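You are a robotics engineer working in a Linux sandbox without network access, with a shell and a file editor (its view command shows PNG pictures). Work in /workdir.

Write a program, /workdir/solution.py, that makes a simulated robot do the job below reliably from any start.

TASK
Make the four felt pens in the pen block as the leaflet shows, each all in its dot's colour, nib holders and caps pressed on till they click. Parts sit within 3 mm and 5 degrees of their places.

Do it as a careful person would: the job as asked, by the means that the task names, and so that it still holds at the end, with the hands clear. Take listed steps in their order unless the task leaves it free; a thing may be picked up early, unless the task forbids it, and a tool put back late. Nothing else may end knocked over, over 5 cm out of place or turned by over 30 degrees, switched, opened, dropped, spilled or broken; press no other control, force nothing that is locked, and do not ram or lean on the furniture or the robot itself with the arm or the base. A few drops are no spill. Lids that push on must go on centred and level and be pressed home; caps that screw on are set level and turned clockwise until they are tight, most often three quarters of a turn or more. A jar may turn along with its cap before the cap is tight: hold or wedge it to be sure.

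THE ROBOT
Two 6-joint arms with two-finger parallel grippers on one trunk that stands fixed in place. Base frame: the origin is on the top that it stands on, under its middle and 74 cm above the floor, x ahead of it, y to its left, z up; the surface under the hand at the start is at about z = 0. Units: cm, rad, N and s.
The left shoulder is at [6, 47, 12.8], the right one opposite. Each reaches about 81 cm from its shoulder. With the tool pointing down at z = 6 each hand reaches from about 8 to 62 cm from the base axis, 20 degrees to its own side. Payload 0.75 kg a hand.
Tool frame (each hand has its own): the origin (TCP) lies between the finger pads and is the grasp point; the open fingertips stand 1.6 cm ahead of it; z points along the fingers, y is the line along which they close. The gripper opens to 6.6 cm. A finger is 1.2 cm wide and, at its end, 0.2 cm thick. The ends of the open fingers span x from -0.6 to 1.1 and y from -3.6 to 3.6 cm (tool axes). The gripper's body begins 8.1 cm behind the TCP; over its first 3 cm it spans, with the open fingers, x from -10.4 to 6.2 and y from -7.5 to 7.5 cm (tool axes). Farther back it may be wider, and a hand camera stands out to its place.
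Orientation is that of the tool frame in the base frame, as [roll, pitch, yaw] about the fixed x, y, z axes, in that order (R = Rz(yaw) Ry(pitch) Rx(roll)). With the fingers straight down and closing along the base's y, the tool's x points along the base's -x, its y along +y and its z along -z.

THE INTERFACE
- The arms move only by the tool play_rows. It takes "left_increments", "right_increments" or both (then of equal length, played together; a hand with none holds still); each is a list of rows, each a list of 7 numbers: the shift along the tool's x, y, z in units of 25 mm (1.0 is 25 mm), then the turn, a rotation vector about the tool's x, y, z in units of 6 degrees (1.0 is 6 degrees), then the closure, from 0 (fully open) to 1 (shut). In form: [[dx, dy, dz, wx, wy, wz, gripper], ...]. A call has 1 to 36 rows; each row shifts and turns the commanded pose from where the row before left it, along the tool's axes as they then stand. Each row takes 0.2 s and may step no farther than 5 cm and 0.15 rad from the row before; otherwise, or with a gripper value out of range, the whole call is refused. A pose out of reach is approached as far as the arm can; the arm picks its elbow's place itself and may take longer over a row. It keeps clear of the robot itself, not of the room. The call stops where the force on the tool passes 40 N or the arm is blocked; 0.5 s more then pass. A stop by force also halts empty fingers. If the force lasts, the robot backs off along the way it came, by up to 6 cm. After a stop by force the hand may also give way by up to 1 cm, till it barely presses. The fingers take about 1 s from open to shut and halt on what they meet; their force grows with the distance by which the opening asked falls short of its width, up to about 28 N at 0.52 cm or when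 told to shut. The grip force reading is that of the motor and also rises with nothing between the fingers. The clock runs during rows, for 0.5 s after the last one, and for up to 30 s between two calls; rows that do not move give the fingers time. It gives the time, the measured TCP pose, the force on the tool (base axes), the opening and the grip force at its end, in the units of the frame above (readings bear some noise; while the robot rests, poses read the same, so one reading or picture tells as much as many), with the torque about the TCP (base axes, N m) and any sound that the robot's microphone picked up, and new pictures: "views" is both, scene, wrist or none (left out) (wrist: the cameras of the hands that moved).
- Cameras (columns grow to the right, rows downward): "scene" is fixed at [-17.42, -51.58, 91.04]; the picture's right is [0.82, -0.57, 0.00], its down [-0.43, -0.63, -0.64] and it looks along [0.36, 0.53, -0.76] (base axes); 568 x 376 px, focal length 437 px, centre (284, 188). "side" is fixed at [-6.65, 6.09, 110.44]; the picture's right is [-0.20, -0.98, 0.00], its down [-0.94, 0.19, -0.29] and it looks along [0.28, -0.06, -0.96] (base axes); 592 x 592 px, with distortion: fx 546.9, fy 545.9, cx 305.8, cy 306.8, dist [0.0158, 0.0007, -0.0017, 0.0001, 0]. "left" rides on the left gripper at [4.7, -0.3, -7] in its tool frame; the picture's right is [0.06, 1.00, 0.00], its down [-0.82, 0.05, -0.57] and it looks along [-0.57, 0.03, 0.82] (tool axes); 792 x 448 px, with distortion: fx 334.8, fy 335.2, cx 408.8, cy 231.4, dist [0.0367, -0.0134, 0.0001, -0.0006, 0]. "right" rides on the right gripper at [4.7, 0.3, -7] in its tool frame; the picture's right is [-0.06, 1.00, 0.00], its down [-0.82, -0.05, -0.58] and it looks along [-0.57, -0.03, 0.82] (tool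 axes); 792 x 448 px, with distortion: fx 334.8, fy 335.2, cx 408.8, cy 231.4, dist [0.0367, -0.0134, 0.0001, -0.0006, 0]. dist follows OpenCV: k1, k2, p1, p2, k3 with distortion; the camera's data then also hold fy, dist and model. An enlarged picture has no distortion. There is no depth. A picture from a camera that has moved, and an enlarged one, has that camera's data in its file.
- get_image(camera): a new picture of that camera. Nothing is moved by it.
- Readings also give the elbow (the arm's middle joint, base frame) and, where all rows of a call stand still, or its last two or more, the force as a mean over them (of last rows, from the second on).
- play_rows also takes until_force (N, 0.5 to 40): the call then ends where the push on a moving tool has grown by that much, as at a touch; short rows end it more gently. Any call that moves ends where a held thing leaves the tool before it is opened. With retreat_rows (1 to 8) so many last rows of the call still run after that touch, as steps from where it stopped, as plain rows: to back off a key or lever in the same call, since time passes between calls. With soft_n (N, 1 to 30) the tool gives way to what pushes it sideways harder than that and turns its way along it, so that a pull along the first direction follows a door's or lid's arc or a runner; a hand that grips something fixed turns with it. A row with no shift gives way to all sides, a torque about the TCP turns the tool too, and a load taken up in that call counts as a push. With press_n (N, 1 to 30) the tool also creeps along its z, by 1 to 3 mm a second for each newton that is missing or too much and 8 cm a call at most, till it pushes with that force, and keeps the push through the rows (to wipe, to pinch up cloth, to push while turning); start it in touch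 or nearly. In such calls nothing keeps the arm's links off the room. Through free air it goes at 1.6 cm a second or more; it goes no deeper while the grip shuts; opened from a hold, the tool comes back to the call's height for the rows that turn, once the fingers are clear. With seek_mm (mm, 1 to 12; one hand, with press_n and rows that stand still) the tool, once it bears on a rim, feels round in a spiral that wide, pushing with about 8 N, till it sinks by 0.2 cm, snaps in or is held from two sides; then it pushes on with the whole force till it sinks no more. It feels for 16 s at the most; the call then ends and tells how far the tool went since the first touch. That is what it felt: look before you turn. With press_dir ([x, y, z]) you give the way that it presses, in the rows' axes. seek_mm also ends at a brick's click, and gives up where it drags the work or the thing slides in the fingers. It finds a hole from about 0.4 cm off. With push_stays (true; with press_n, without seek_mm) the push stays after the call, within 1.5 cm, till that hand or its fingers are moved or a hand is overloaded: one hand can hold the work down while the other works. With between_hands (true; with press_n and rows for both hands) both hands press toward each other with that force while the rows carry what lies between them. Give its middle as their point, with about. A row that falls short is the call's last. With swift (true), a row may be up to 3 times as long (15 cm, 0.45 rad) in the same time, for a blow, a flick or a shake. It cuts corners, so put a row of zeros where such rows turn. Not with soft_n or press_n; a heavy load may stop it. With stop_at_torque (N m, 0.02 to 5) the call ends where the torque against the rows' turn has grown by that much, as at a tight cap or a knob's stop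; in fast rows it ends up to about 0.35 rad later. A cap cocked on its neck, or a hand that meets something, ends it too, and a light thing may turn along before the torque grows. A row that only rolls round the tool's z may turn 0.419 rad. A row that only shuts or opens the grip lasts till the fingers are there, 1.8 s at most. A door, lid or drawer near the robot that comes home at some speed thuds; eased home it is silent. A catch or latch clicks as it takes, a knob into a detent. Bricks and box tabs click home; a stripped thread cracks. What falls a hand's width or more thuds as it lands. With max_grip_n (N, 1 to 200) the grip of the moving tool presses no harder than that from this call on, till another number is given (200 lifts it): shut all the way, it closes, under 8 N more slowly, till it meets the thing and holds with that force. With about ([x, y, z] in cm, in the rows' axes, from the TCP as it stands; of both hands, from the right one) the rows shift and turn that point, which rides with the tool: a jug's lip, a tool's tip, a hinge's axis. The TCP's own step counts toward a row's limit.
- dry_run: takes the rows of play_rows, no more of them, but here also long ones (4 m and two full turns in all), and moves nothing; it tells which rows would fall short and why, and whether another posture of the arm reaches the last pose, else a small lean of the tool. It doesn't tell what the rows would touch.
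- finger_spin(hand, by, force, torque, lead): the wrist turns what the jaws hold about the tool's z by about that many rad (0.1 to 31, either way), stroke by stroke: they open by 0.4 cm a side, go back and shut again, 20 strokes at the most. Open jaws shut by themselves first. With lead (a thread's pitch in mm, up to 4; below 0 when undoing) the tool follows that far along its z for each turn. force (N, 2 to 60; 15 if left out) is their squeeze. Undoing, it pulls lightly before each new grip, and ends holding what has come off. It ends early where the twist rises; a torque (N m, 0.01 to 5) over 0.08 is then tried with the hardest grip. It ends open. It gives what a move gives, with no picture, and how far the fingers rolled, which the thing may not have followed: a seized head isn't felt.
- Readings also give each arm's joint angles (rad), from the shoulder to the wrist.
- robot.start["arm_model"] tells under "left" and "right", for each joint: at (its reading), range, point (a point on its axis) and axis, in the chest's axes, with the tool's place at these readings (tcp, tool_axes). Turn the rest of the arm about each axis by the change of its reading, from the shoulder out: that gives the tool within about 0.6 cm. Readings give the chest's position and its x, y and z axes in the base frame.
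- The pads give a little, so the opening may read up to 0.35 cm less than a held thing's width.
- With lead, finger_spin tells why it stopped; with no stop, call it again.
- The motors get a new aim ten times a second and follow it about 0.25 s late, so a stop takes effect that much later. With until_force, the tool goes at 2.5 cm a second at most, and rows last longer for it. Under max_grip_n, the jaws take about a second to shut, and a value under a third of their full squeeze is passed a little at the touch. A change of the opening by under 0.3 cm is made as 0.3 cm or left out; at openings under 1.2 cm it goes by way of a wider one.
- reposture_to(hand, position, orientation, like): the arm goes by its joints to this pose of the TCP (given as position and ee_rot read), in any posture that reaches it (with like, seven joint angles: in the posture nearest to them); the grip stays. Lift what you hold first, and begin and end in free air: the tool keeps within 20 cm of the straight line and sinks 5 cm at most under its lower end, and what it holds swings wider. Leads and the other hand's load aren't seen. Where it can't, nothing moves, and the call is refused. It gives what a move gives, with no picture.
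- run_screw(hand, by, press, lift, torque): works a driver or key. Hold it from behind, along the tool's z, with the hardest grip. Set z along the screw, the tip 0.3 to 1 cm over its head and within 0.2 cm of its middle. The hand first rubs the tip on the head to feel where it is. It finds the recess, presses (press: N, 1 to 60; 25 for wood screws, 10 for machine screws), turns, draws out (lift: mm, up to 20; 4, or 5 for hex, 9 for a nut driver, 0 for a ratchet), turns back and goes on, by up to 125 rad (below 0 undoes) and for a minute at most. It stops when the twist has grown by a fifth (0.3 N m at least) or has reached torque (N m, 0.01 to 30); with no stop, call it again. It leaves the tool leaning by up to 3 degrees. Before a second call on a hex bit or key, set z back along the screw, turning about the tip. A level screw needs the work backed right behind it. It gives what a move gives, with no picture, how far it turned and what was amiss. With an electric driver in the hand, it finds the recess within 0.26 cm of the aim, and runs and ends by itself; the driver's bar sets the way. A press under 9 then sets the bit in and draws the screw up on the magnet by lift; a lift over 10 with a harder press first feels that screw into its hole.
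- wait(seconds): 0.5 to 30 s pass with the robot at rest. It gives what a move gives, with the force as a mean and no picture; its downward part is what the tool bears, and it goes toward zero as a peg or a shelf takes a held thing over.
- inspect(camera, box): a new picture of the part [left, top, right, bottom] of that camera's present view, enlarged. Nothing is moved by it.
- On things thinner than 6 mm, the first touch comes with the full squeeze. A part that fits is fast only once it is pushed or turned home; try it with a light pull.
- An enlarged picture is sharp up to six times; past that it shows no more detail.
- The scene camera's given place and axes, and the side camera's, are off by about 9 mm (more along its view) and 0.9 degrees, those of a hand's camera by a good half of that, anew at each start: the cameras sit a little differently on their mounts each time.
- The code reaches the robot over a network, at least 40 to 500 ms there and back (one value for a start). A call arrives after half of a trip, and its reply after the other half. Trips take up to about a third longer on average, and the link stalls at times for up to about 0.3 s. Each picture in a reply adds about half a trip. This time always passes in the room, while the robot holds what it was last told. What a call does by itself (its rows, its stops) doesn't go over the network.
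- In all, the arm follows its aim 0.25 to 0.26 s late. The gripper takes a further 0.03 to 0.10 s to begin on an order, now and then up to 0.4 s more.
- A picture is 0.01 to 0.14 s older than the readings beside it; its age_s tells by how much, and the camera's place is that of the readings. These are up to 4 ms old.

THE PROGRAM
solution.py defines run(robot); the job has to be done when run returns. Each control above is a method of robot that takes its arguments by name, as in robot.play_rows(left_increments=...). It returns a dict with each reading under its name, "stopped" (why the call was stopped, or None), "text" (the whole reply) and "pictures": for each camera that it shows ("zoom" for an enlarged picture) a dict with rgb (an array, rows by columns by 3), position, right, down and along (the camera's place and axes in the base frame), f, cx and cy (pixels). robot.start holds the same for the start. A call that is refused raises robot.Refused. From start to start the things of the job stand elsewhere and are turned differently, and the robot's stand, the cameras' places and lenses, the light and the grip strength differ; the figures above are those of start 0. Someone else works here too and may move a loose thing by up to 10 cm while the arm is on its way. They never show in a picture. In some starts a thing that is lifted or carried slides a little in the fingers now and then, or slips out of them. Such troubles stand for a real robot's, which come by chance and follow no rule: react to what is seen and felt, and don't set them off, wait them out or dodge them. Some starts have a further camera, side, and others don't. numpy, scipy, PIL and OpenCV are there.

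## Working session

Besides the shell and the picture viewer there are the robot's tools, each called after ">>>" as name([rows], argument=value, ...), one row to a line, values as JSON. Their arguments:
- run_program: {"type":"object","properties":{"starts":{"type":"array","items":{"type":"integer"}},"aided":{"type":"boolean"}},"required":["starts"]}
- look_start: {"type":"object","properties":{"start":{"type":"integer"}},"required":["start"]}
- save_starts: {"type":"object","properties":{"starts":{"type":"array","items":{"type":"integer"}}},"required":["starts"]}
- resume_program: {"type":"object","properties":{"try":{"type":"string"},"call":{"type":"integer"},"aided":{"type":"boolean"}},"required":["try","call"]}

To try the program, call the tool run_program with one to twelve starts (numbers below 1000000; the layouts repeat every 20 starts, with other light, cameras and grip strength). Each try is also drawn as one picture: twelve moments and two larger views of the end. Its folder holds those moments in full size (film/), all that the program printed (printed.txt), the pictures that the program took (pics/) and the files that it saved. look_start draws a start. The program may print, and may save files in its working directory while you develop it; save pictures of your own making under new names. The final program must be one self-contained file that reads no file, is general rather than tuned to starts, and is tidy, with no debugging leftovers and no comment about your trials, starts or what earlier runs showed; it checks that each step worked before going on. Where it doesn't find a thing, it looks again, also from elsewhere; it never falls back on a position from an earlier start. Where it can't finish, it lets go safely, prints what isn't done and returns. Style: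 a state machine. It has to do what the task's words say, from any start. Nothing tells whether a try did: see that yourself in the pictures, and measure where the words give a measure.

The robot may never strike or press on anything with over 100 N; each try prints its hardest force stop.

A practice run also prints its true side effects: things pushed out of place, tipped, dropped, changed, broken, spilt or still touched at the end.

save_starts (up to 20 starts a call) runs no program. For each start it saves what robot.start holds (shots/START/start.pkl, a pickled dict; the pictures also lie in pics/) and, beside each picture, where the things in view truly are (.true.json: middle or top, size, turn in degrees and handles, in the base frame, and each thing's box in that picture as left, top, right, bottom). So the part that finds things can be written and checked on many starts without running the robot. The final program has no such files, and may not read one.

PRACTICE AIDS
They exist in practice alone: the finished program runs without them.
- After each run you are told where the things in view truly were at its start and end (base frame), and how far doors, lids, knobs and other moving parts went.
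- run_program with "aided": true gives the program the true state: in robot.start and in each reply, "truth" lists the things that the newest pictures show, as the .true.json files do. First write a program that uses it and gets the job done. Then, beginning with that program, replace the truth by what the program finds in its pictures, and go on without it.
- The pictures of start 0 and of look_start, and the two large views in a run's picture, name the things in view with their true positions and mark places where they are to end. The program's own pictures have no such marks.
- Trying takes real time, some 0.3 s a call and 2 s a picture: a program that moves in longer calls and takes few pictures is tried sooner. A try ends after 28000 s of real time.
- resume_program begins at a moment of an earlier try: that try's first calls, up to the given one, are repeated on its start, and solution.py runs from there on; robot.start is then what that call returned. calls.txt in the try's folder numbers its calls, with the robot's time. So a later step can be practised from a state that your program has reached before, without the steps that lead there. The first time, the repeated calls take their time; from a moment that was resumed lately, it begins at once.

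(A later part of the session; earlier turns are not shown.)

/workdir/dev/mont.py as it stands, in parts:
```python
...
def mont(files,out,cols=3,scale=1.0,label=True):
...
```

>>> run_program(starts=[54,55,57,58,59,70,71,76,67,72,80,81])

```text
start 54: the program ran to its end; ended at 1041 s after 537 calls; force stops 0; side effects: none; picture: runs/022_start54/film.png
truly, at the start (base frame, cm): red pen barrel middle [35.6, 30.2, 5.3], turned -87.0 degrees; red ink core middle [28.3, 34.8, 5.7], turned -87.0 degrees; yellow pen barrel middle [35.1, 40.1, 5.3], turned -87.0 degrees; yellow ink core middle [28.8, 24.8, 5.7], turned -87.0 degrees; green pen barrel middle [35.8, 25.2, 5.3], turned -87.0 degrees; green ink core middle [28.1, 39.8, 5.7], turned -87.0 degrees; blue pen barrel middle [35.3, 35.2, 5.3], turned -87.0 degrees; blue ink core middle [28.6, 29.8, 5.7], turned -87.0 degrees; red nib holder middle [21.9, -38.7, 0.9], turned -135.0 degrees; red jumbo cap middle [46.3, -26.8, 1.1], turned -108.0 degrees; yellow nib holder middle [27.8, -27.8, 1.6], turned -104.0 degrees; yellow jumbo cap middle [35.5, -35.5, 2.8], turned -90.0 degrees; green nib holder middle [33.5, -32.3, 1.7], turned -32.0 degrees; green jumbo cap middle [31.3, -28.0, 1.8], turned 97.0 degrees; blue nib holder middle [22.2, -45.8, 0.8], turned 97.0 degrees; blue jumbo cap middle [44.2, -30.9, 1.1], turned 138.0 degrees
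truly, at the end (base frame, cm): red pen barrel middle [32.4, 6.7, 5.5], turned 163.0 degrees; red ink core middle [32.5, 6.7, 6.3], turned -78.0 degrees; yellow pen barrel middle [32.4, 1.9, 5.5], turned -27.0 degrees; yellow ink core middle [32.5, 2.0, 6.3], turned 34.0 degrees; green pen barrel middle [32.4, -2.8, 5.5], turned 105.0 degrees; green ink core middle [32.5, -2.8, 6.3], turned 15.0 degrees; blue pen barrel middle [32.3, -7.6, 5.5], turned 109.0 degrees; blue ink core middle [32.3, -7.7, 6.3], turned 6.0 degrees; red nib holder middle [32.4, 6.7, 11.3], turned 103.0 degrees; red jumbo cap middle [32.4, 6.7, 12.6], turned -91.0 degrees; yellow nib holder middle [32.4, 1.9, 11.3], turned 104.0 degrees; yellow jumbo cap middle [32.4, 1.9, 12.6], turned 160.0 degrees; green nib holder middle [32.4, -2.8, 11.2], turned -135.0 degrees; green jumbo cap middle [32.4, -2.8, 12.6], turned -106.0 degrees; blue nib holder middle [32.3, -7.6, 11.3], turned -75.0 degrees; blue jumbo cap middle [32.4, -7.6, 12.6], turned 53.0 degrees
All four pens are made.

start 55: the program ran to its end; ended at 1224 s after 594 calls; force stops 0; side effects: none; picture: runs/022_start55/film.png
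truly, at the start (base frame, cm): red pen barrel middle [35.5, 34.5, 5.3], turned -90.0 degrees; red ink core middle [28.5, 39.5, 5.7], turned -90.0 degrees; yellow pen barrel middle [35.5, 44.5, 5.3], turned -90.0 degrees; yellow ink core middle [28.5, 29.5, 5.7], turned -90.0 degrees; green pen barrel middle [35.5, 29.5, 5.3], turned -90.0 degrees; green ink core middle [28.5, 44.5, 5.7], turned -90.0 degrees; blue pen barrel middle [35.5, 39.5, 5.3], turned -90.0 degrees; blue ink core middle [28.5, 34.5, 5.7], turned -90.0 degrees; red nib holder middle [42.7, -22.0, 0.9], turned -50.0 degrees; red jumbo cap middle [11.2, -19.0, 1.1], turned -95.0 degrees; yellow nib holder middle [31.4, -22.2, 1.6], turned 41.0 degrees; yellow jumbo cap middle [33.1, -31.8, 1.9], turned 73.0 degrees; green nib holder middle [28.5, -30.5, 3.1], turned -90.0 degrees; green jumbo cap middle [31.1, -25.8, 1.9], turned 156.0 degrees; blue nib holder middle [21.4, -13.4, 0.9], turned -87.0 degrees; blue jumbo cap middle [23.6, -43.1, 1.1], turned -154.0 degrees
truly, at the end (base frame, cm): red pen barrel middle [32.4, 11.7, 5.5], turned 2.0 degrees; red ink core middle [32.3, 11.7, 6.3], turned -28.0 degrees; yellow pen barrel middle [32.4, 7.0, 5.5], turned -6.0 degrees; yellow ink core middle [32.4, 6.9, 6.3], turned 2.0 degrees; green pen barrel middle [32.4, 2.2, 5.5], turned 43.0 degrees; green ink core middle [32.4, 2.2, 6.3], turned -17.0 degrees; blue pen barrel middle [32.4, -2.6, 5.5], turned 104.0 degrees; blue ink core middle [32.4, -2.6, 6.3], turned 13.0 degrees; red nib holder middle [32.4, 11.7, 11.3], turned -83.0 degrees; red jumbo cap middle [32.4, 11.7, 12.6], turned -86.0 degrees; yellow nib holder middle [32.4, 6.9, 11.3], turned 77.0 degrees; yellow jumbo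 cap middle [32.4, 6.9, 12.6], turned -104.0 degrees; green nib holder middle [32.4, 2.2, 11.3], turned -150.0 degrees; green jumbo cap middle [32.4, 2.2, 12.6], turned -143.0 degrees; blue nib holder middle [32.4, -2.6, 11.3], turned -54.0 degrees; blue jumbo cap middle [32.4, -2.6, 12.6], turned -51.0 degrees
Setback: the green cap is not where it was.
Setback: the blue cap is not where it was.
All four pens are made.

start 57: the program ran to its end; ended at 983 s after 543 calls; force stops 0; side effects: none; picture: runs/022_start57/film.png
truly, at the start (base frame, cm): red pen barrel middle [35.1, 19.5, 5.3], turned -93.0 degrees; red ink core middle [28.4, 24.8, 5.7], turned -93.0 degrees; yellow pen barrel middle [35.6, 29.5, 5.3], turned -93.0 degrees; yellow ink core middle [27.9, 14.8, 5.7], turned -93.0 degrees; green pen barrel middle [34.9, 14.5, 5.3], turned -93.0 degrees; green ink core middle [28.6, 29.8, 5.7], turned -93.0 degrees; blue pen barrel middle [35.4, 24.5, 5.3], turned -93.0 degrees; blue ink core middle [28.1, 19.8, 5.7], turned -93.0 degrees; red nib holder middle [32.1, -52.5, 1.6], turned -108.0 degrees; red jumbo cap middle [43.0, -30.0, 1.1], turned 27.0 degrees; yellow nib holder middle [28.5, -40.5, 3.1], turned -90.0 degrees; yellow jumbo cap middle [33.4, -45.4, 1.8], turned 151.0 degrees; green nib holder middle [26.6, -45.1, 1.6], turned -171.0 degrees; green jumbo cap middle [33.1, -40.4, 1.9], turned -54.0 degrees; blue nib holder middle [29.1, -23.4, 0.8], turned -149.0 degrees; blue jumbo cap middle [28.7, -57.9, 1.1], turned -154.0 degrees
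truly, at the end (base frame, cm): red pen barrel middle [32.4, -3.2, 5.5], turned -118.0 degrees; red ink core middle [32.4, -3.2, 6.3], turned 93.0 degrees; yellow pen barrel middle [32.4, -8.0, 5.5], turned 107.0 degrees; yellow ink core middle [32.4, -8.0, 6.3], turned 29.0 degrees; green pen barrel middle [32.4, -12.8, 5.5], turned -75.0 degrees; blue pen barrel middle [32.4, -17.6, 5.5], turned -93.0 degrees; blue ink core middle [32.5, -17.7, 6.3], turned -66.0 degrees; red nib holder middle [32.4, -3.2, 11.3], turned -54.0 degrees; red jumbo cap middle [32.4, -3.2, 12.6], turned -50.0 degrees; yellow nib holder middle [32.4, -8.0, 11.3], turned 169.0 degrees; yellow jumbo cap middle [32.4, -8.0, 12.6], turned -74.0 degrees; green nib holder middle [32.4, -12.8, 11.3], turned 76.0 degrees; green jumbo cap middle [32.4, -12.8, 12.6], turned -104.0 degrees; blue nib holder middle [32.4, -17.7, 11.3], turned -54.0 degrees; blue jumbo cap middle [32.4, -17.7, 12.6], turned -38.0 degrees; nib board middle [32.0, -43.0, 0.9], turned -90.0 degrees
All four pens are made.

start 58: the program ran to its end; ended at 1006 s after 586 calls; force stops 0; side effects: none; picture: runs/022_start58/film.png
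truly, at the start (base frame, cm): red pen barrel middle [37.1, 27.0, 5.3], turned -62.0 degrees; red ink core middle [28.5, 28.1, 5.7], turned -62.0 degrees; yellow pen barrel middle [32.4, 35.8, 5.3], turned -62.0 degrees; yellow ink core middle [33.2, 19.3, 5.7], turned -62.0 degrees; green pen barrel middle [39.4, 22.6, 5.3], turned -62.0 degrees; green ink core middle [26.2, 32.5, 5.7], turned -62.0 degrees; blue pen barrel middle [34.7, 31.4, 5.3], turned -62.0 degrees; blue ink core middle [30.9, 23.7, 5.7], turned -62.0 degrees; red nib holder middle [45.5, -48.2, 0.8], turned -23.0 degrees; red jumbo cap middle [27.0, -54.8, 1.1], turned 115.0 degrees; yellow nib holder middle [29.1, -35.8, 3.1], turned -88.0 degrees; yellow jumbo cap middle [38.5, -41.7, 1.8], turned -51.0 degrees; green nib holder middle [33.1, -38.6, 1.6], turned -29.0 degrees; green jumbo cap middle [34.7, -33.0, 1.8], turned -56.0 degrees; blue nib holder middle [42.5, -21.0, 0.9], turned 146.0 degrees; blue jumbo cap middle [54.0, -31.3, 1.1], turned -150.0 degrees
truly, at the end (base frame, cm): red pen barrel middle [32.4, 1.7, 5.5], turned 51.0 degrees; red ink core middle [32.3, 1.7, 6.3], turned 56.0 degrees; yellow pen barrel middle [32.4, -3.0, 5.5], turned 29.0 degrees; yellow ink core middle [32.5, -3.0, 6.3], turned -70.0 degrees; green pen barrel middle [32.4, -7.8, 5.5], turned -79.0 degrees; green ink core middle [32.4, -7.8, 6.3], turned 45.0 degrees; blue pen barrel middle [32.5, -12.7, 5.5], turned 15.0 degrees; blue ink core middle [32.5, -12.7, 6.3], turned -20.0 degrees; red nib holder middle [32.3, 1.7, 11.3], turned -25.0 degrees; red jumbo cap middle [32.3, 1.7, 12.6], turned -61.0 degrees; yellow nib holder middle [32.4, -3.0, 11.3], turned 162.0 degrees; yellow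 jumbo cap middle [32.4, -3.0, 12.6], turned -75.0 degrees; green nib holder middle [32.4, -7.8, 11.3], turned -74.0 degrees; green jumbo cap middle [32.4, -7.8, 12.6], turned -75.0 degrees; blue nib holder middle [32.5, -12.7, 11.3], turned -60.0 degrees; blue jumbo cap middle [32.5, -12.7, 12.6], turned -81.0 degrees
Setback: the blue core sticks on its way in.
Setback: the blue core sticks on its way in.
All four pens are made.

start 59: the program ran to its end; ended at 1134 s after 598 calls; force stops 0; side effects: none; picture: runs/022_start59/film.png
truly, at the start (base frame, cm): red pen barrel middle [34.4, 14.9, 5.3], turned -83.0 degrees; red ink core middle [26.8, 19.1, 5.7], turned -83.0 degrees; yellow pen barrel middle [33.2, 24.8, 5.3], turned -83.0 degrees; yellow ink core middle [28.0, 9.1, 5.7], turned -83.0 degrees; green pen barrel middle [34.9, 9.9, 5.3], turned -83.0 degrees; green ink core middle [26.3, 24.0, 5.7], turned -83.0 degrees; blue pen barrel middle [33.8, 19.9, 5.3], turned -83.0 degrees; blue ink core middle [27.4, 14.1, 5.7], turned -83.0 degrees; red nib holder middle [44.1, -50.7, 0.9], turned -105.0 degrees; red jumbo cap middle [43.8, -29.3, 1.1], turned -104.0 degrees; yellow nib holder middle [31.6, -42.3, 1.6], turned 124.0 degrees; yellow jumbo cap middle [38.2, -48.8, 1.8], turned -58.0 degrees; green nib holder middle [34.0, -47.9, 1.7], turned 31.0 degrees; green jumbo cap middle [38.0, -42.7, 1.8], turned 2.0 degrees; blue nib holder middle [43.4, -61.1, 0.9], turned -46.0 degrees; blue jumbo cap middle [16.9, -65.2, 1.1], turned -126.0 degrees
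truly, at the end (base frame, cm): red pen barrel middle [32.4, -8.2, 5.5], turned -105.0 degrees; red ink core middle [32.4, -8.3, 6.3], turned 14.0 degrees; yellow pen barrel middle [32.5, -13.0, 5.5], turned -17.0 degrees; yellow ink core middle [32.5, -13.0, 6.3], turned -109.0 degrees; green pen barrel middle [32.4, -17.9, 5.5], turned 113.0 degrees; green ink core middle [32.4, -17.8, 6.3], turned -41.0 degrees; blue pen barrel middle [32.4, -22.7, 5.5], turned -53.0 degrees; blue ink core middle [32.5, -22.7, 6.3], turned 127.0 degrees; red nib holder middle [32.4, -8.2, 11.3], turned -60.0 degrees; red jumbo cap middle [32.4, -8.2, 12.6], turned 85.0 degrees; yellow nib holder middle [32.5, -13.0, 11.3], turned -73.0 degrees; yellow jumbo cap middle [32.5, -13.0, 12.6], turned -75.0 degrees; green nib holder middle [32.4, -17.9, 11.3], turned -69.0 degrees; green jumbo cap middle [32.4, -17.8, 12.6], turned -48.0 degrees; blue nib holder middle [32.4, -22.7, 11.2], turned -31.0 degrees; blue jumbo cap middle [32.4, -22.7, 12.6], turned -70.0 degrees
All four pens are made.

start 70: the program ran to its end; ended at 1040 s after 524 calls; force stops 0; side effects: none; picture: runs/022_start70/film.png
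truly, at the start (base frame, cm): red pen barrel middle [29.5, 30.1, 5.3], turned -90.0 degrees; red ink core middle [22.6, 35.2, 5.7], turned -90.0 degrees; yellow pen barrel middle [29.6, 40.1, 5.3], turned -90.0 degrees; yellow ink core middle [22.5, 25.2, 5.7], turned -90.0 degrees; green pen barrel middle [29.5, 25.1, 5.3], turned -90.0 degrees; green ink core middle [22.6, 40.2, 5.7], turned -90.0 degrees; blue pen barrel middle [29.6, 35.1, 5.3], turned -90.0 degrees; blue ink core middle [22.5, 30.2, 5.7], turned -90.0 degrees; red nib holder middle [16.1, -13.7, 0.9], turned -60.0 degrees; red jumbo cap middle [10.0, -21.9, 1.1], turned -104.0 degrees; yellow nib holder middle [21.3, -31.8, 1.6], turned 176.0 degrees; yellow jumbo cap middle [26.7, -33.1, 1.8], turned -175.0 degrees; green nib holder middle [32.6, -35.5, 1.6], turned -24.0 degrees; green jumbo cap middle [30.5, -30.5, 2.8], turned -90.0 degrees; blue nib holder middle [21.1, -43.7, 1.7], turned -126.0 degrees; blue jumbo cap middle [40.3, -39.5, 1.1], turned -175.0 degrees
truly, at the end (base frame, cm): red pen barrel middle [27.4, 6.7, 5.5], turned -150.0 degrees; red ink core middle [27.5, 6.7, 6.3], turned 121.0 degrees; yellow pen barrel middle [27.4, 1.9, 5.5], turned -2.0 degrees; yellow ink core middle [27.4, 1.9, 6.3], turned 119.0 degrees; green pen barrel middle [27.4, -2.9, 5.5], turned 39.0 degrees; green ink core middle [27.4, -2.9, 6.3], turned -51.0 degrees; blue pen barrel middle [27.3, -7.6, 5.5], turned 45.0 degrees; blue ink core middle [27.3, -7.6, 6.3], turned 52.0 degrees; red nib holder middle [27.4, 6.7, 11.3], turned 97.0 degrees; red jumbo cap middle [27.4, 6.7, 12.6], turned -118.0 degrees; yellow nib holder middle [27.4, 1.9, 11.3], turned 164.0 degrees; yellow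 jumbo cap middle [27.4, 1.9, 12.6], turned -75.0 degrees; green nib holder middle [27.4, -2.9, 11.3], turned -93.0 degrees; green jumbo cap middle [27.4, -2.9, 12.6], turned 139.0 degrees; blue nib holder middle [27.3, -7.6, 11.3], turned -57.0 degrees; blue jumbo cap middle [27.3, -7.6, 12.6], turned -63.0 degrees
All four pens are made.

start 71: the program ran to its end; ended at 947 s after 533 calls; force stops 0; side effects: none; picture: runs/022_start71/film.png
truly, at the start (base frame, cm): red pen barrel middle [29.4, 25.1, 5.3], turned -92.0 degrees; red ink core middle [22.6, 30.3, 5.7], turned -92.0 degrees; yellow pen barrel middle [29.8, 35.1, 5.3], turned -92.0 degrees; yellow ink core middle [22.2, 20.3, 5.7], turned -92.0 degrees; green pen barrel middle [29.2, 20.1, 5.3], turned -92.0 degrees; green ink core middle [22.8, 35.3, 5.7], turned -92.0 degrees; blue pen barrel middle [29.6, 30.1, 5.3], turned -92.0 degrees; blue ink core middle [22.4, 25.3, 5.7], turned -92.0 degrees; red nib holder middle [38.6, -38.5, 0.8], turned -2.0 degrees; red jumbo cap middle [43.7, -28.7, 1.1], turned -175.0 degrees; yellow nib holder middle [27.5, -41.1, 1.6], turned 37.0 degrees; yellow jumbo cap middle [23.3, -32.7, 1.8], turned 37.0 degrees; green nib holder middle [22.2, -42.0, 1.6], turned -54.0 degrees; green jumbo cap middle [30.5, -35.5, 2.8], turned -90.0 degrees; blue nib holder middle [33.7, -53.2, 0.9], turned -23.0 degrees; blue jumbo cap middle [15.1, -20.2, 1.1], turned 164.0 degrees
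truly, at the end (base frame, cm): red pen barrel middle [27.4, 1.8, 5.5], turned 172.0 degrees; red ink core middle [27.4, 1.8, 6.3], turned -48.0 degrees; yellow pen barrel middle [27.4, -3.0, 5.5], turned -123.0 degrees; yellow ink core middle [27.4, -3.0, 6.3], turned -4.0 degrees; green pen barrel middle [27.5, -7.9, 5.5], turned -12.0 degrees; green ink core middle [27.4, -7.9, 6.3], turned -27.0 degrees; blue pen barrel middle [27.3, -12.6, 5.5], turned 76.0 degrees; blue ink core middle [27.3, -12.6, 6.3], turned -14.0 degrees; red nib holder middle [27.4, 1.7, 11.3], turned -25.0 degrees; red jumbo cap middle [27.4, 1.7, 12.6], turned -42.0 degrees; yellow nib holder middle [27.5, -3.0, 11.3], turned -75.0 degrees; yellow jumbo cap middle [27.5, -3.0, 12.6], turned -105.0 degrees; green nib holder middle [27.5, -7.9, 11.3], turned -75.0 degrees; green jumbo cap middle [27.4, -7.9, 12.6], turned 164.0 degrees; blue nib holder middle [27.3, -12.6, 11.3], turned -6.0 degrees; blue jumbo cap middle [27.3, -12.6, 12.6], turned -39.0 degrees
All four pens are made.

start 76: the program ran to its end; ended at 1171 s after 598 calls; force stops 0; side effects: none; picture: runs/022_start76/film.png
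truly, at the start (base frame, cm): red pen barrel middle [35.1, 35.9, 5.3], turned -88.0 degrees; red ink core middle [27.9, 40.7, 5.7], turned -88.0 degrees; yellow pen barrel middle [34.8, 45.9, 5.3], turned -88.0 degrees; yellow ink core middle [28.2, 30.7, 5.7], turned -88.0 degrees; green pen barrel middle [35.2, 30.9, 5.3], turned -88.0 degrees; green ink core middle [27.8, 45.7, 5.7], turned -88.0 degrees; blue pen barrel middle [34.9, 40.9, 5.3], turned -88.0 degrees; blue ink core middle [28.1, 35.7, 5.7], turned -88.0 degrees; red nib holder middle [43.0, -41.9, 0.9], turned -47.0 degrees; red jumbo cap middle [28.8, -15.4, 1.8], turned -58.0 degrees; yellow nib holder middle [27.7, -22.8, 1.6], turned 153.0 degrees; yellow jumbo cap middle [33.4, -26.3, 1.8], turned 116.0 degrees; green nib holder middle [29.2, -27.7, 3.1], turned -94.0 degrees; green jumbo cap middle [36.5, -23.2, 2.8], turned -94.0 degrees; blue nib holder middle [45.7, -34.6, 0.9], turned -115.0 degrees; blue jumbo cap middle [19.9, -42.0, 1.1], turned 109.0 degrees
truly, at the end (base frame, cm): red pen barrel middle [32.4, 11.7, 5.5], turned -4.0 degrees; red ink core middle [32.4, 11.8, 6.3], turned -34.0 degrees; yellow pen barrel middle [32.4, 6.9, 5.5], turned -15.0 degrees; yellow ink core middle [32.4, 6.9, 6.3], turned -41.0 degrees; green pen barrel middle [32.4, 2.1, 5.5], turned 42.0 degrees; green ink core middle [32.4, 2.1, 6.3], turned -146.0 degrees; blue pen barrel middle [32.4, -2.7, 5.5], turned 105.0 degrees; blue ink core middle [32.4, -2.7, 6.3], turned 105.0 degrees; red nib holder middle [32.4, 11.7, 11.3], turned -35.0 degrees; red jumbo cap middle [32.4, 11.7, 12.6], turned -83.0 degrees; yellow nib holder middle [32.4, 6.9, 11.3], turned -98.0 degrees; yellow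 jumbo cap middle [32.4, 6.8, 12.6], turned -162.0 degrees; green nib holder middle [32.4, 2.1, 11.3], turned 157.0 degrees; green jumbo cap middle [32.4, 2.1, 12.6], turned 116.0 degrees; blue nib holder middle [32.4, -2.7, 11.2], turned -46.0 degrees; blue jumbo cap middle [32.4, -2.7, 12.6], turned -61.0 degrees
Setback: the red holder did not click.
All four pens are made.

start 67: the program ran to its end; ended at 906 s after 515 calls; force stops 0; side effects: none; picture: runs/022_start67/film.png
truly, at the start (base frame, cm): red pen barrel middle [35.2, 34.9, 5.3], turned -93.0 degrees; red ink core middle [28.5, 40.3, 5.7], turned -93.0 degrees; yellow pen barrel middle [35.8, 44.9, 5.3], turned -93.0 degrees; yellow ink core middle [28.0, 30.3, 5.7], turned -93.0 degrees; green pen barrel middle [35.0, 29.9, 5.3], turned -93.0 degrees; green ink core middle [28.8, 45.3, 5.7], turned -93.0 degrees; blue pen barrel middle [35.5, 39.9, 5.3], turned -93.0 degrees; blue ink core middle [28.2, 35.3, 5.7], turned -93.0 degrees; red nib holder middle [45.1, -41.1, 0.9], turned -88.0 degrees; red jumbo cap middle [24.4, -35.1, 1.8], turned 84.0 degrees; yellow nib holder middle [29.6, -29.1, 1.6], turned -119.0 degrees; yellow jumbo cap middle [34.7, -31.7, 2.8], turned -83.0 degrees; green nib holder middle [27.8, -32.6, 3.1], turned -83.0 degrees; green jumbo cap middle [34.1, -26.7, 2.8], turned -83.0 degrees; blue nib holder middle [33.8, -42.1, 1.0], turned -26.0 degrees; blue jumbo cap middle [28.4, -14.5, 1.1], turned 3.0 degrees
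truly, at the end (base frame, cm): red pen barrel middle [32.4, 11.7, 5.5], turned -1.0 degrees; red ink core middle [32.3, 11.7, 6.3], turned -64.0 degrees; yellow pen barrel middle [32.4, 6.9, 5.5], turned 0.0 degrees; yellow ink core middle [32.5, 6.9, 6.3], turned -50.0 degrees; green pen barrel middle [32.4, 2.1, 5.5], turned 61.0 degrees; green ink core middle [32.4, 2.1, 6.3], turned -155.0 degrees; blue pen barrel middle [32.4, -2.7, 5.5], turned 105.0 degrees; blue ink core middle [32.3, -2.6, 6.3], turned 104.0 degrees; red nib holder middle [32.4, 11.7, 11.3], turned -54.0 degrees; red jumbo cap middle [32.4, 11.7, 12.6], turned 26.0 degrees; yellow nib holder middle [32.4, 6.9, 11.3], turned -79.0 degrees; yellow jumbo cap middle [32.4, 6.9, 12.6], turned 177.0 degrees; green nib holder middle [32.4, 2.1, 11.3], turned 147.0 degrees; green jumbo cap middle [32.4, 2.1, 12.6], turned 136.0 degrees; blue nib holder middle [32.4, -2.7, 11.2], turned -45.0 degrees; blue jumbo cap middle [32.4, -2.7, 12.6], turned -60.0 degrees
All four pens are made.

start 72: the program ran to its end; ended at 847 s after 500 calls; force stops 0; side effects: none; picture: runs/022_start72/film.png
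truly, at the start (base frame, cm): red pen barrel middle [29.2, 19.5, 5.3], turned -91.0 degrees; red ink core middle [22.3, 24.7, 5.7], turned -91.0 degrees; yellow pen barrel middle [29.4, 29.5, 5.3], turned -91.0 degrees; yellow ink core middle [22.1, 14.7, 5.7], turned -91.0 degrees; green pen barrel middle [29.1, 14.5, 5.3], turned -91.0 degrees; green ink core middle [22.4, 29.7, 5.7], turned -91.0 degrees; blue pen barrel middle [29.3, 24.5, 5.3], turned -91.0 degrees; blue ink core middle [22.2, 19.7, 5.7], turned -91.0 degrees; red nib holder middle [34.8, -55.7, 0.9], turned -170.0 degrees; red jumbo cap middle [40.1, -16.1, 1.1], turned 104.0 degrees; yellow nib holder middle [23.5, -40.5, 3.1], turned -90.0 degrees; yellow jumbo cap middle [28.2, -47.7, 1.9], turned 163.0 degrees; green nib holder middle [23.5, -45.5, 3.1], turned -90.0 degrees; green jumbo cap middle [30.5, -40.5, 2.8], turned -90.0 degrees; blue nib holder middle [22.3, -61.0, 0.9], turned -98.0 degrees; blue jumbo cap middle [37.8, -27.6, 1.1], turned 15.0 degrees
truly, at the end (base frame, cm): red pen barrel middle [27.4, -3.3, 5.5], turned -32.0 degrees; red ink core middle [27.3, -3.3, 6.3], turned -1.0 degrees; yellow pen barrel middle [27.5, -8.0, 5.5], turned 75.0 degrees; green pen barrel middle [27.4, -12.9, 5.5], turned 102.0 degrees; green ink core middle [27.5, -12.8, 6.3], turned -43.0 degrees; blue pen barrel middle [27.4, -17.7, 5.5], turned 10.0 degrees; blue ink core middle [27.3, -17.7, 6.3], turned -36.0 degrees; red nib holder middle [27.4, -3.3, 11.3], turned -28.0 degrees; red jumbo cap middle [27.4, -3.3, 12.6], turned -46.0 degrees; yellow nib holder middle [27.5, -8.0, 11.3], turned 150.0 degrees; yellow jumbo cap middle [27.4, -8.0, 12.6], turned -85.0 degrees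; green nib holder middle [27.4, -12.9, 11.3], turned 169.0 degrees; green jumbo cap middle [27.4, -12.9, 12.6], turned 160.0 degrees; blue nib holder middle [27.4, -17.7, 11.3], turned -27.0 degrees; blue jumbo cap middle [27.4, -17.7, 12.7], turned -34.0 degrees; nib board middle [27.1, -43.2, 0.9], turned -90.0 degrees
All four pens are made.

start 80: the program ran to its end; ended at 1070 s after 543 calls; force stops 0; side effects: none; picture: runs/022_start80/film.png
truly, at the start (base frame, cm): red pen barrel middle [30.2, 34.3, 5.3], turned -82.0 degrees; red ink core middle [22.6, 38.3, 5.7], turned -82.0 degrees; yellow pen barrel middle [28.8, 44.2, 5.3], turned -82.0 degrees; yellow ink core middle [23.9, 28.4, 5.7], turned -82.0 degrees; green pen barrel middle [30.9, 29.4, 5.3], turned -82.0 degrees; green ink core middle [21.9, 43.3, 5.7], turned -82.0 degrees; blue pen barrel middle [29.5, 39.3, 5.3], turned -82.0 degrees; blue ink core middle [23.3, 33.4, 5.7], turned -82.0 degrees; red nib holder middle [35.1, -10.6, 0.9], turned 151.0 degrees; red jumbo cap middle [15.3, -13.4, 1.1], turned 97.0 degrees; yellow nib holder middle [23.8, -22.9, 1.6], turned 100.0 degrees; yellow jumbo cap middle [32.6, -33.9, 1.8], turned 0.0 degrees; green nib holder middle [23.5, -30.5, 3.1], turned -90.0 degrees; green jumbo cap middle [30.5, -25.5, 2.8], turned -90.0 degrees; blue nib holder middle [33.6, 10.3, 0.8], turned 147.0 degrees; blue jumbo cap middle [37.6, -18.1, 1.1], turned 57.0 degrees
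truly, at the end (base frame, cm): red pen barrel middle [27.4, 11.7, 5.5], turned 17.0 degrees; red ink core middle [27.4, 11.6, 6.3], turned 22.0 degrees; yellow pen barrel middle [27.4, 6.9, 5.5], turned 1.0 degrees; yellow ink core middle [27.4, 6.9, 6.3], turned 137.0 degrees; green pen barrel middle [27.4, 2.2, 5.5], turned 47.0 degrees; green ink core middle [27.4, 2.1, 6.3], turned -24.0 degrees; blue pen barrel middle [27.4, -2.7, 5.5], turned 128.0 degrees; blue ink core middle [27.4, -2.7, 6.3], turned -4.0 degrees; red nib holder middle [27.4, 11.7, 11.3], turned 46.0 degrees; red jumbo cap middle [27.4, 11.7, 12.6], turned -96.0 degrees; yellow nib holder middle [27.4, 6.9, 11.3], turned -75.0 degrees; yellow jumbo cap middle [27.4, 6.8, 12.6], turned -108.0 degrees; green nib holder middle [27.4, 2.1, 11.3], turned 170.0 degrees; green jumbo cap middle [27.4, 2.1, 12.6], turned 171.0 degrees; blue nib holder middle [27.4, -2.7, 11.3], turned -25.0 degrees; blue jumbo cap middle [27.4, -2.7, 12.6], turned -39.0 degrees
All four pens are made.

start 81: the program ran to its end; ended at 986 s after 515 calls; force stops 0; side effects: none; picture: runs/022_start81/film.png
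truly, at the start (base frame, cm): red pen barrel middle [30.7, 30.0, 5.3], turned -86.0 degrees; red ink core middle [23.3, 34.5, 5.7], turned -86.0 degrees; yellow pen barrel middle [29.9, 40.0, 5.3], turned -86.0 degrees; yellow ink core middle [24.1, 24.5, 5.7], turned -86.0 degrees; green pen barrel middle [31.0, 25.1, 5.3], turned -86.0 degrees; green ink core middle [22.9, 39.5, 5.7], turned -86.0 degrees; blue pen barrel middle [30.3, 35.0, 5.3], turned -86.0 degrees; blue ink core middle [23.7, 29.5, 5.7], turned -86.0 degrees; red nib holder middle [25.7, -20.6, 0.8], turned -68.0 degrees; red jumbo cap middle [29.1, -23.3, 1.8], turned -90.0 degrees; yellow nib holder middle [24.8, -30.1, 3.1], turned -91.0 degrees; yellow jumbo cap middle [31.8, -35.2, 2.8], turned -91.0 degrees; green nib holder middle [24.8, -35.1, 3.1], turned -91.0 degrees; green jumbo cap middle [31.5, -27.2, 1.8], turned 39.0 degrees; blue nib holder middle [36.2, -44.7, 0.8], turned 16.0 degrees; blue jumbo cap middle [27.7, -42.9, 1.8], turned 111.0 degrees
truly, at the end (base frame, cm): red pen barrel middle [27.4, 6.8, 5.5], turned 14.0 degrees; red ink core middle [27.4, 6.8, 6.3], turned 125.0 degrees; yellow pen barrel middle [27.3, 1.9, 5.5], turned 5.0 degrees; yellow ink core middle [27.3, 1.9, 6.3], turned 6.0 degrees; green pen barrel middle [27.4, -2.8, 5.5], turned 66.0 degrees; blue pen barrel middle [27.4, -7.7, 5.5], turned 66.0 degrees; blue ink core middle [27.4, -7.7, 6.3], turned 96.0 degrees; red nib holder middle [27.4, 6.8, 11.3], turned 107.0 degrees; red jumbo cap middle [27.4, 6.8, 12.6], turned -74.0 degrees; yellow nib holder middle [27.4, 1.9, 11.3], turned 159.0 degrees; yellow jumbo cap middle [27.4, 1.9, 12.6], turned 171.0 degrees; green nib holder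 middle [27.4, -2.9, 11.3], turned 171.0 degrees; green jumbo cap middle [27.4, -2.9, 12.6], turned -103.0 degrees; blue nib holder middle [27.4, -7.7, 11.2], turned -24.0 degrees; blue jumbo cap middle [27.4, -7.7, 12.6], turned -51.0 degrees; barrel board middle [26.9, 32.3, 1.4], turned -85.0 degrees
All four pens are made.
```

```bash
cd /workdir; md5sum solution.py; ls runs/022_start57 runs/022_start57/film; ls runs/022_start57/pics | grep -c png; cat dev/mont.py; python3 - <<'EOF'
import cv2,numpy as np,glob
rows=[]
for st in (57,72,81):
    fs=sorted(glob.glob(f'/workdir/runs/022_start{st}/film/*.png'))
    print(st,[f.split('/')[-1] for f in fs])
    ims=[]
    for f in fs[6:12]:
        im=cv2.imread(f)[90:310,150:450];im=cv2.resize(im,None,fx=1.05,fy=1.05);cv2.putText(im,f'{st} '+f.split('/')[-1][:-4],(3,16),0,0.55,(255,0,255),2);ims.append(im)
    rows.append(np.hstack(ims))
cv2.imwrite('/tmp/f.png',np.vstack(rows))
EOF
```

```text
31f787b99b2de3abed27dc1211f7ca2c  solution.py
runs/022_start57:
calls.txt
film
film.png
pics
printed.txt
solution.py

runs/022_start57/film:
00_0s.png
01_42s.png
02_74s.png
03_120s.png
04_177s.png
05_249s.png
06_309s.png
07_425s.png
08_527s.png
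09_745s.png
10_874s.png
11_983s.png
134
import sys, numpy as np, cv2
def mont(files,out,cols=3,scale=1.0,label=True):
    ims=[]
    for f in files:
        a=cv2.imread(f) if isinstance(f,str) else f
        if scale!=1: a=cv2.resize(a,None,fx=scale,fy=scale,interpolation=cv2.INTER_AREA if scale<1 else cv2.INTER_CUBIC)
        if label and isinstance(f,str): cv2.putText(a,f.split('/')[-1][:-4],(3,14),0,0.5,(255,0,255),1)
        ims.append(a)
    H=max(a.shape[0] for a in ims);W=max(a.shape[1] for a in ims)
    rows=(len(ims)+cols-1)//cols
    o=np.zeros((rows*H,cols*W,3),np.uint8)
    for k,a in enumerate(ims): o[(k//cols)*H:(k//cols)*H+a.shape[0],(k%cols)*W:(k%cols)*W+a.shape[1]]=a
    cv2.imwrite(out,o)
if __name__=='__main__':
    mont(sys.argv[4:],sys.argv[1],int(sys.argv[2]),float(sys.argv[3]))
57 ['00_0s.png', '01_42s.png', '02_74s.png', '03_120s.png', '04_177s.png', '05_249s.png', '06_309s.png', '07_425s.png', '08_527s.png', '09_745s.png', '10_874s.png', '11_983s.png']
72 ['00_0s.png', '01_27s.png', '02_64s.png', '03_96s.png', '04_161s.png', '05_202s.png', '06_287s.png', '07_358s.png', '08_495s.png', '09_610s.png', '10_801s.png', '11_847s.png']
81 ['00_0s.png', '01_26s.png', '02_81s.png', '03_114s.png', '04_163s.png', '05_242s.png', '06_300s.png', '07_417s.png', '08_520s.png', '09_648s.png', '10_895s.png', '11_986s.png']
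```

View /tmp/f.png

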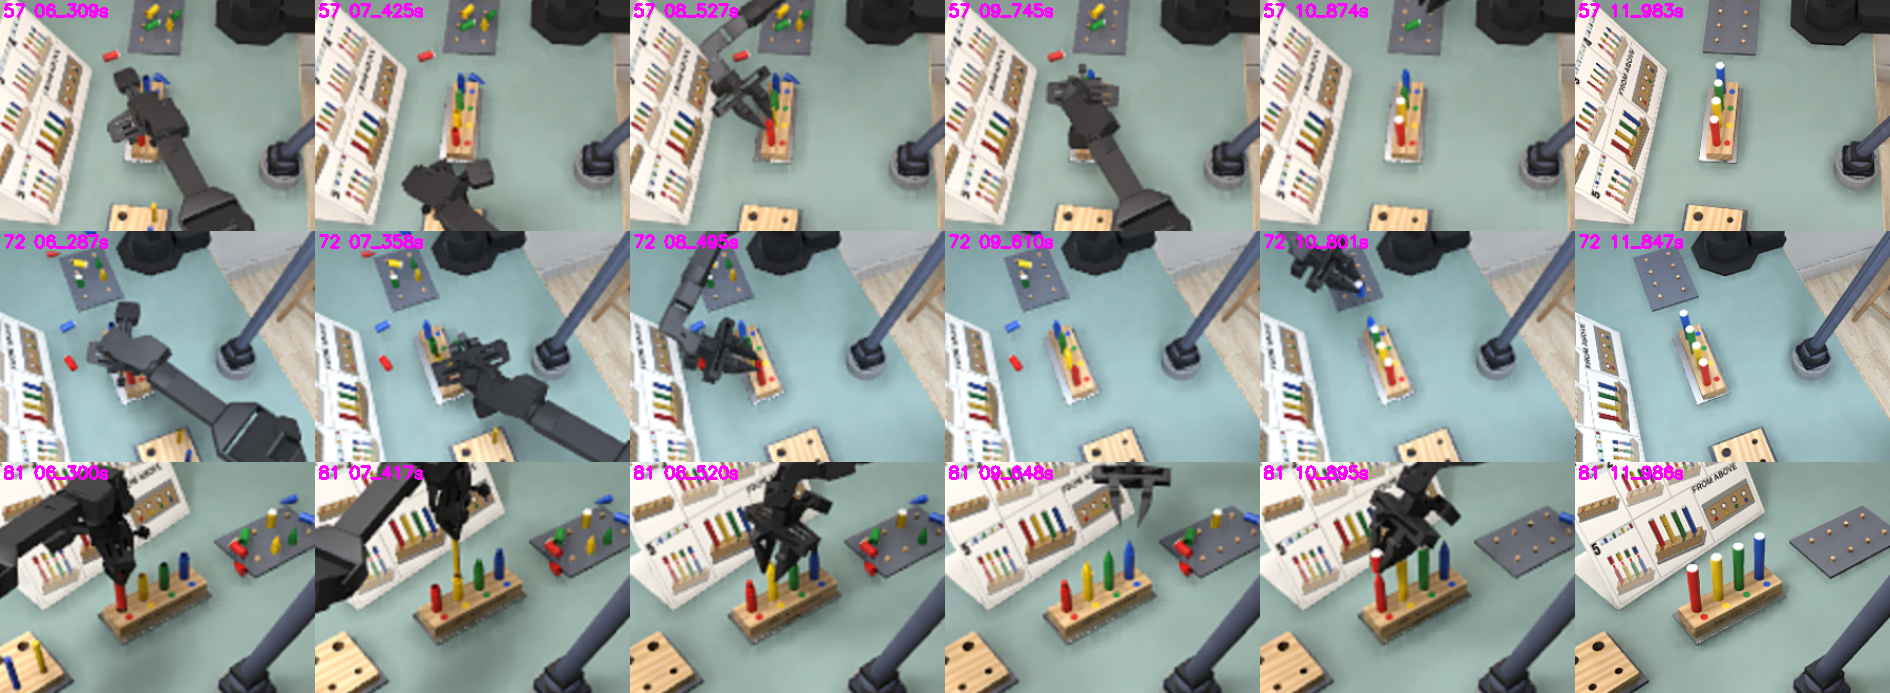

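```bash
cd /workdir/dev; python3 - <<'EOF'
import glob,cv2,numpy as np
from mont import mont
def Z(st): return sorted(glob.glob(f'/workdir/runs/022_start{st}/pics/*_zoom.png'),key=lambda f:int(f.split('/')[-1].split('_')[0]))
ims=[]
for st,rng in ((57,range(78,102)),(72,range(74,86))):
    z=Z(st)
    for i in rng:
        a=cv2.resize(cv2.imread(z[i]),None,fx=0.39,fy=0.39,interpolation=cv2.INTER_AREA);cv2.putText(a,f'{st}:{i}',(3,16),0,0.55,(255,0,255),2);ims.append(a)
mont(ims,'/tmp/f.png',6)
EOF
```

```text
(no output)
```

View /tmp/f.png

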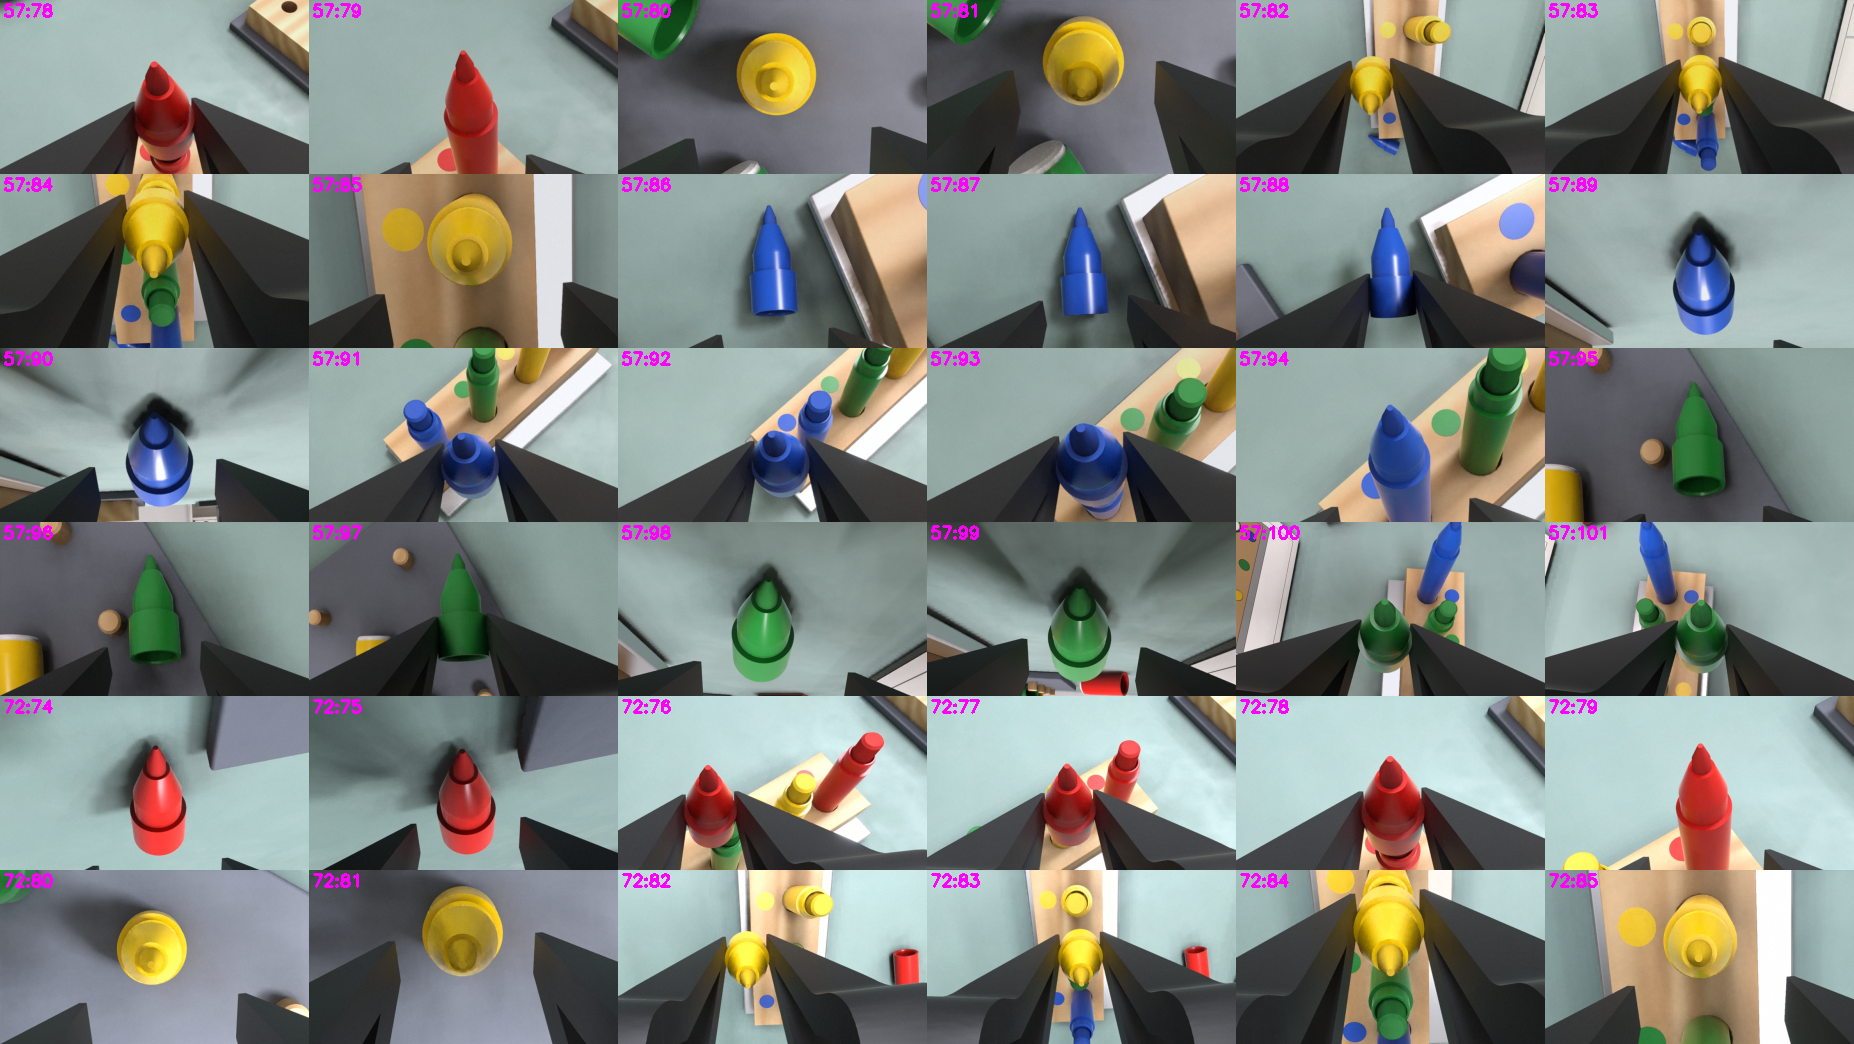

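```bash
cd /workdir/dev; python3 - <<'EOF'
import glob,cv2,numpy as np
from mont import mont
def Z(st): return sorted(glob.glob(f'/workdir/runs/022_start{st}/pics/*_zoom.png'),key=lambda f:int(f.split('/')[-1].split('_')[0]))
ims=[]
for st,rng in ((58,range(50,74)),):
    z=Z(st)
    for i in rng:
        a=cv2.resize(cv2.imread(z[i]),None,fx=0.39,fy=0.39,interpolation=cv2.INTER_AREA);cv2.putText(a,f'{st}:{i} '+z[i].split('/')[-1][:3],(3,16),0,0.55,(255,0,255),2);ims.append(a)
mont(ims,'/tmp/f.png',6)
EOF
```

```text
(no output)
```

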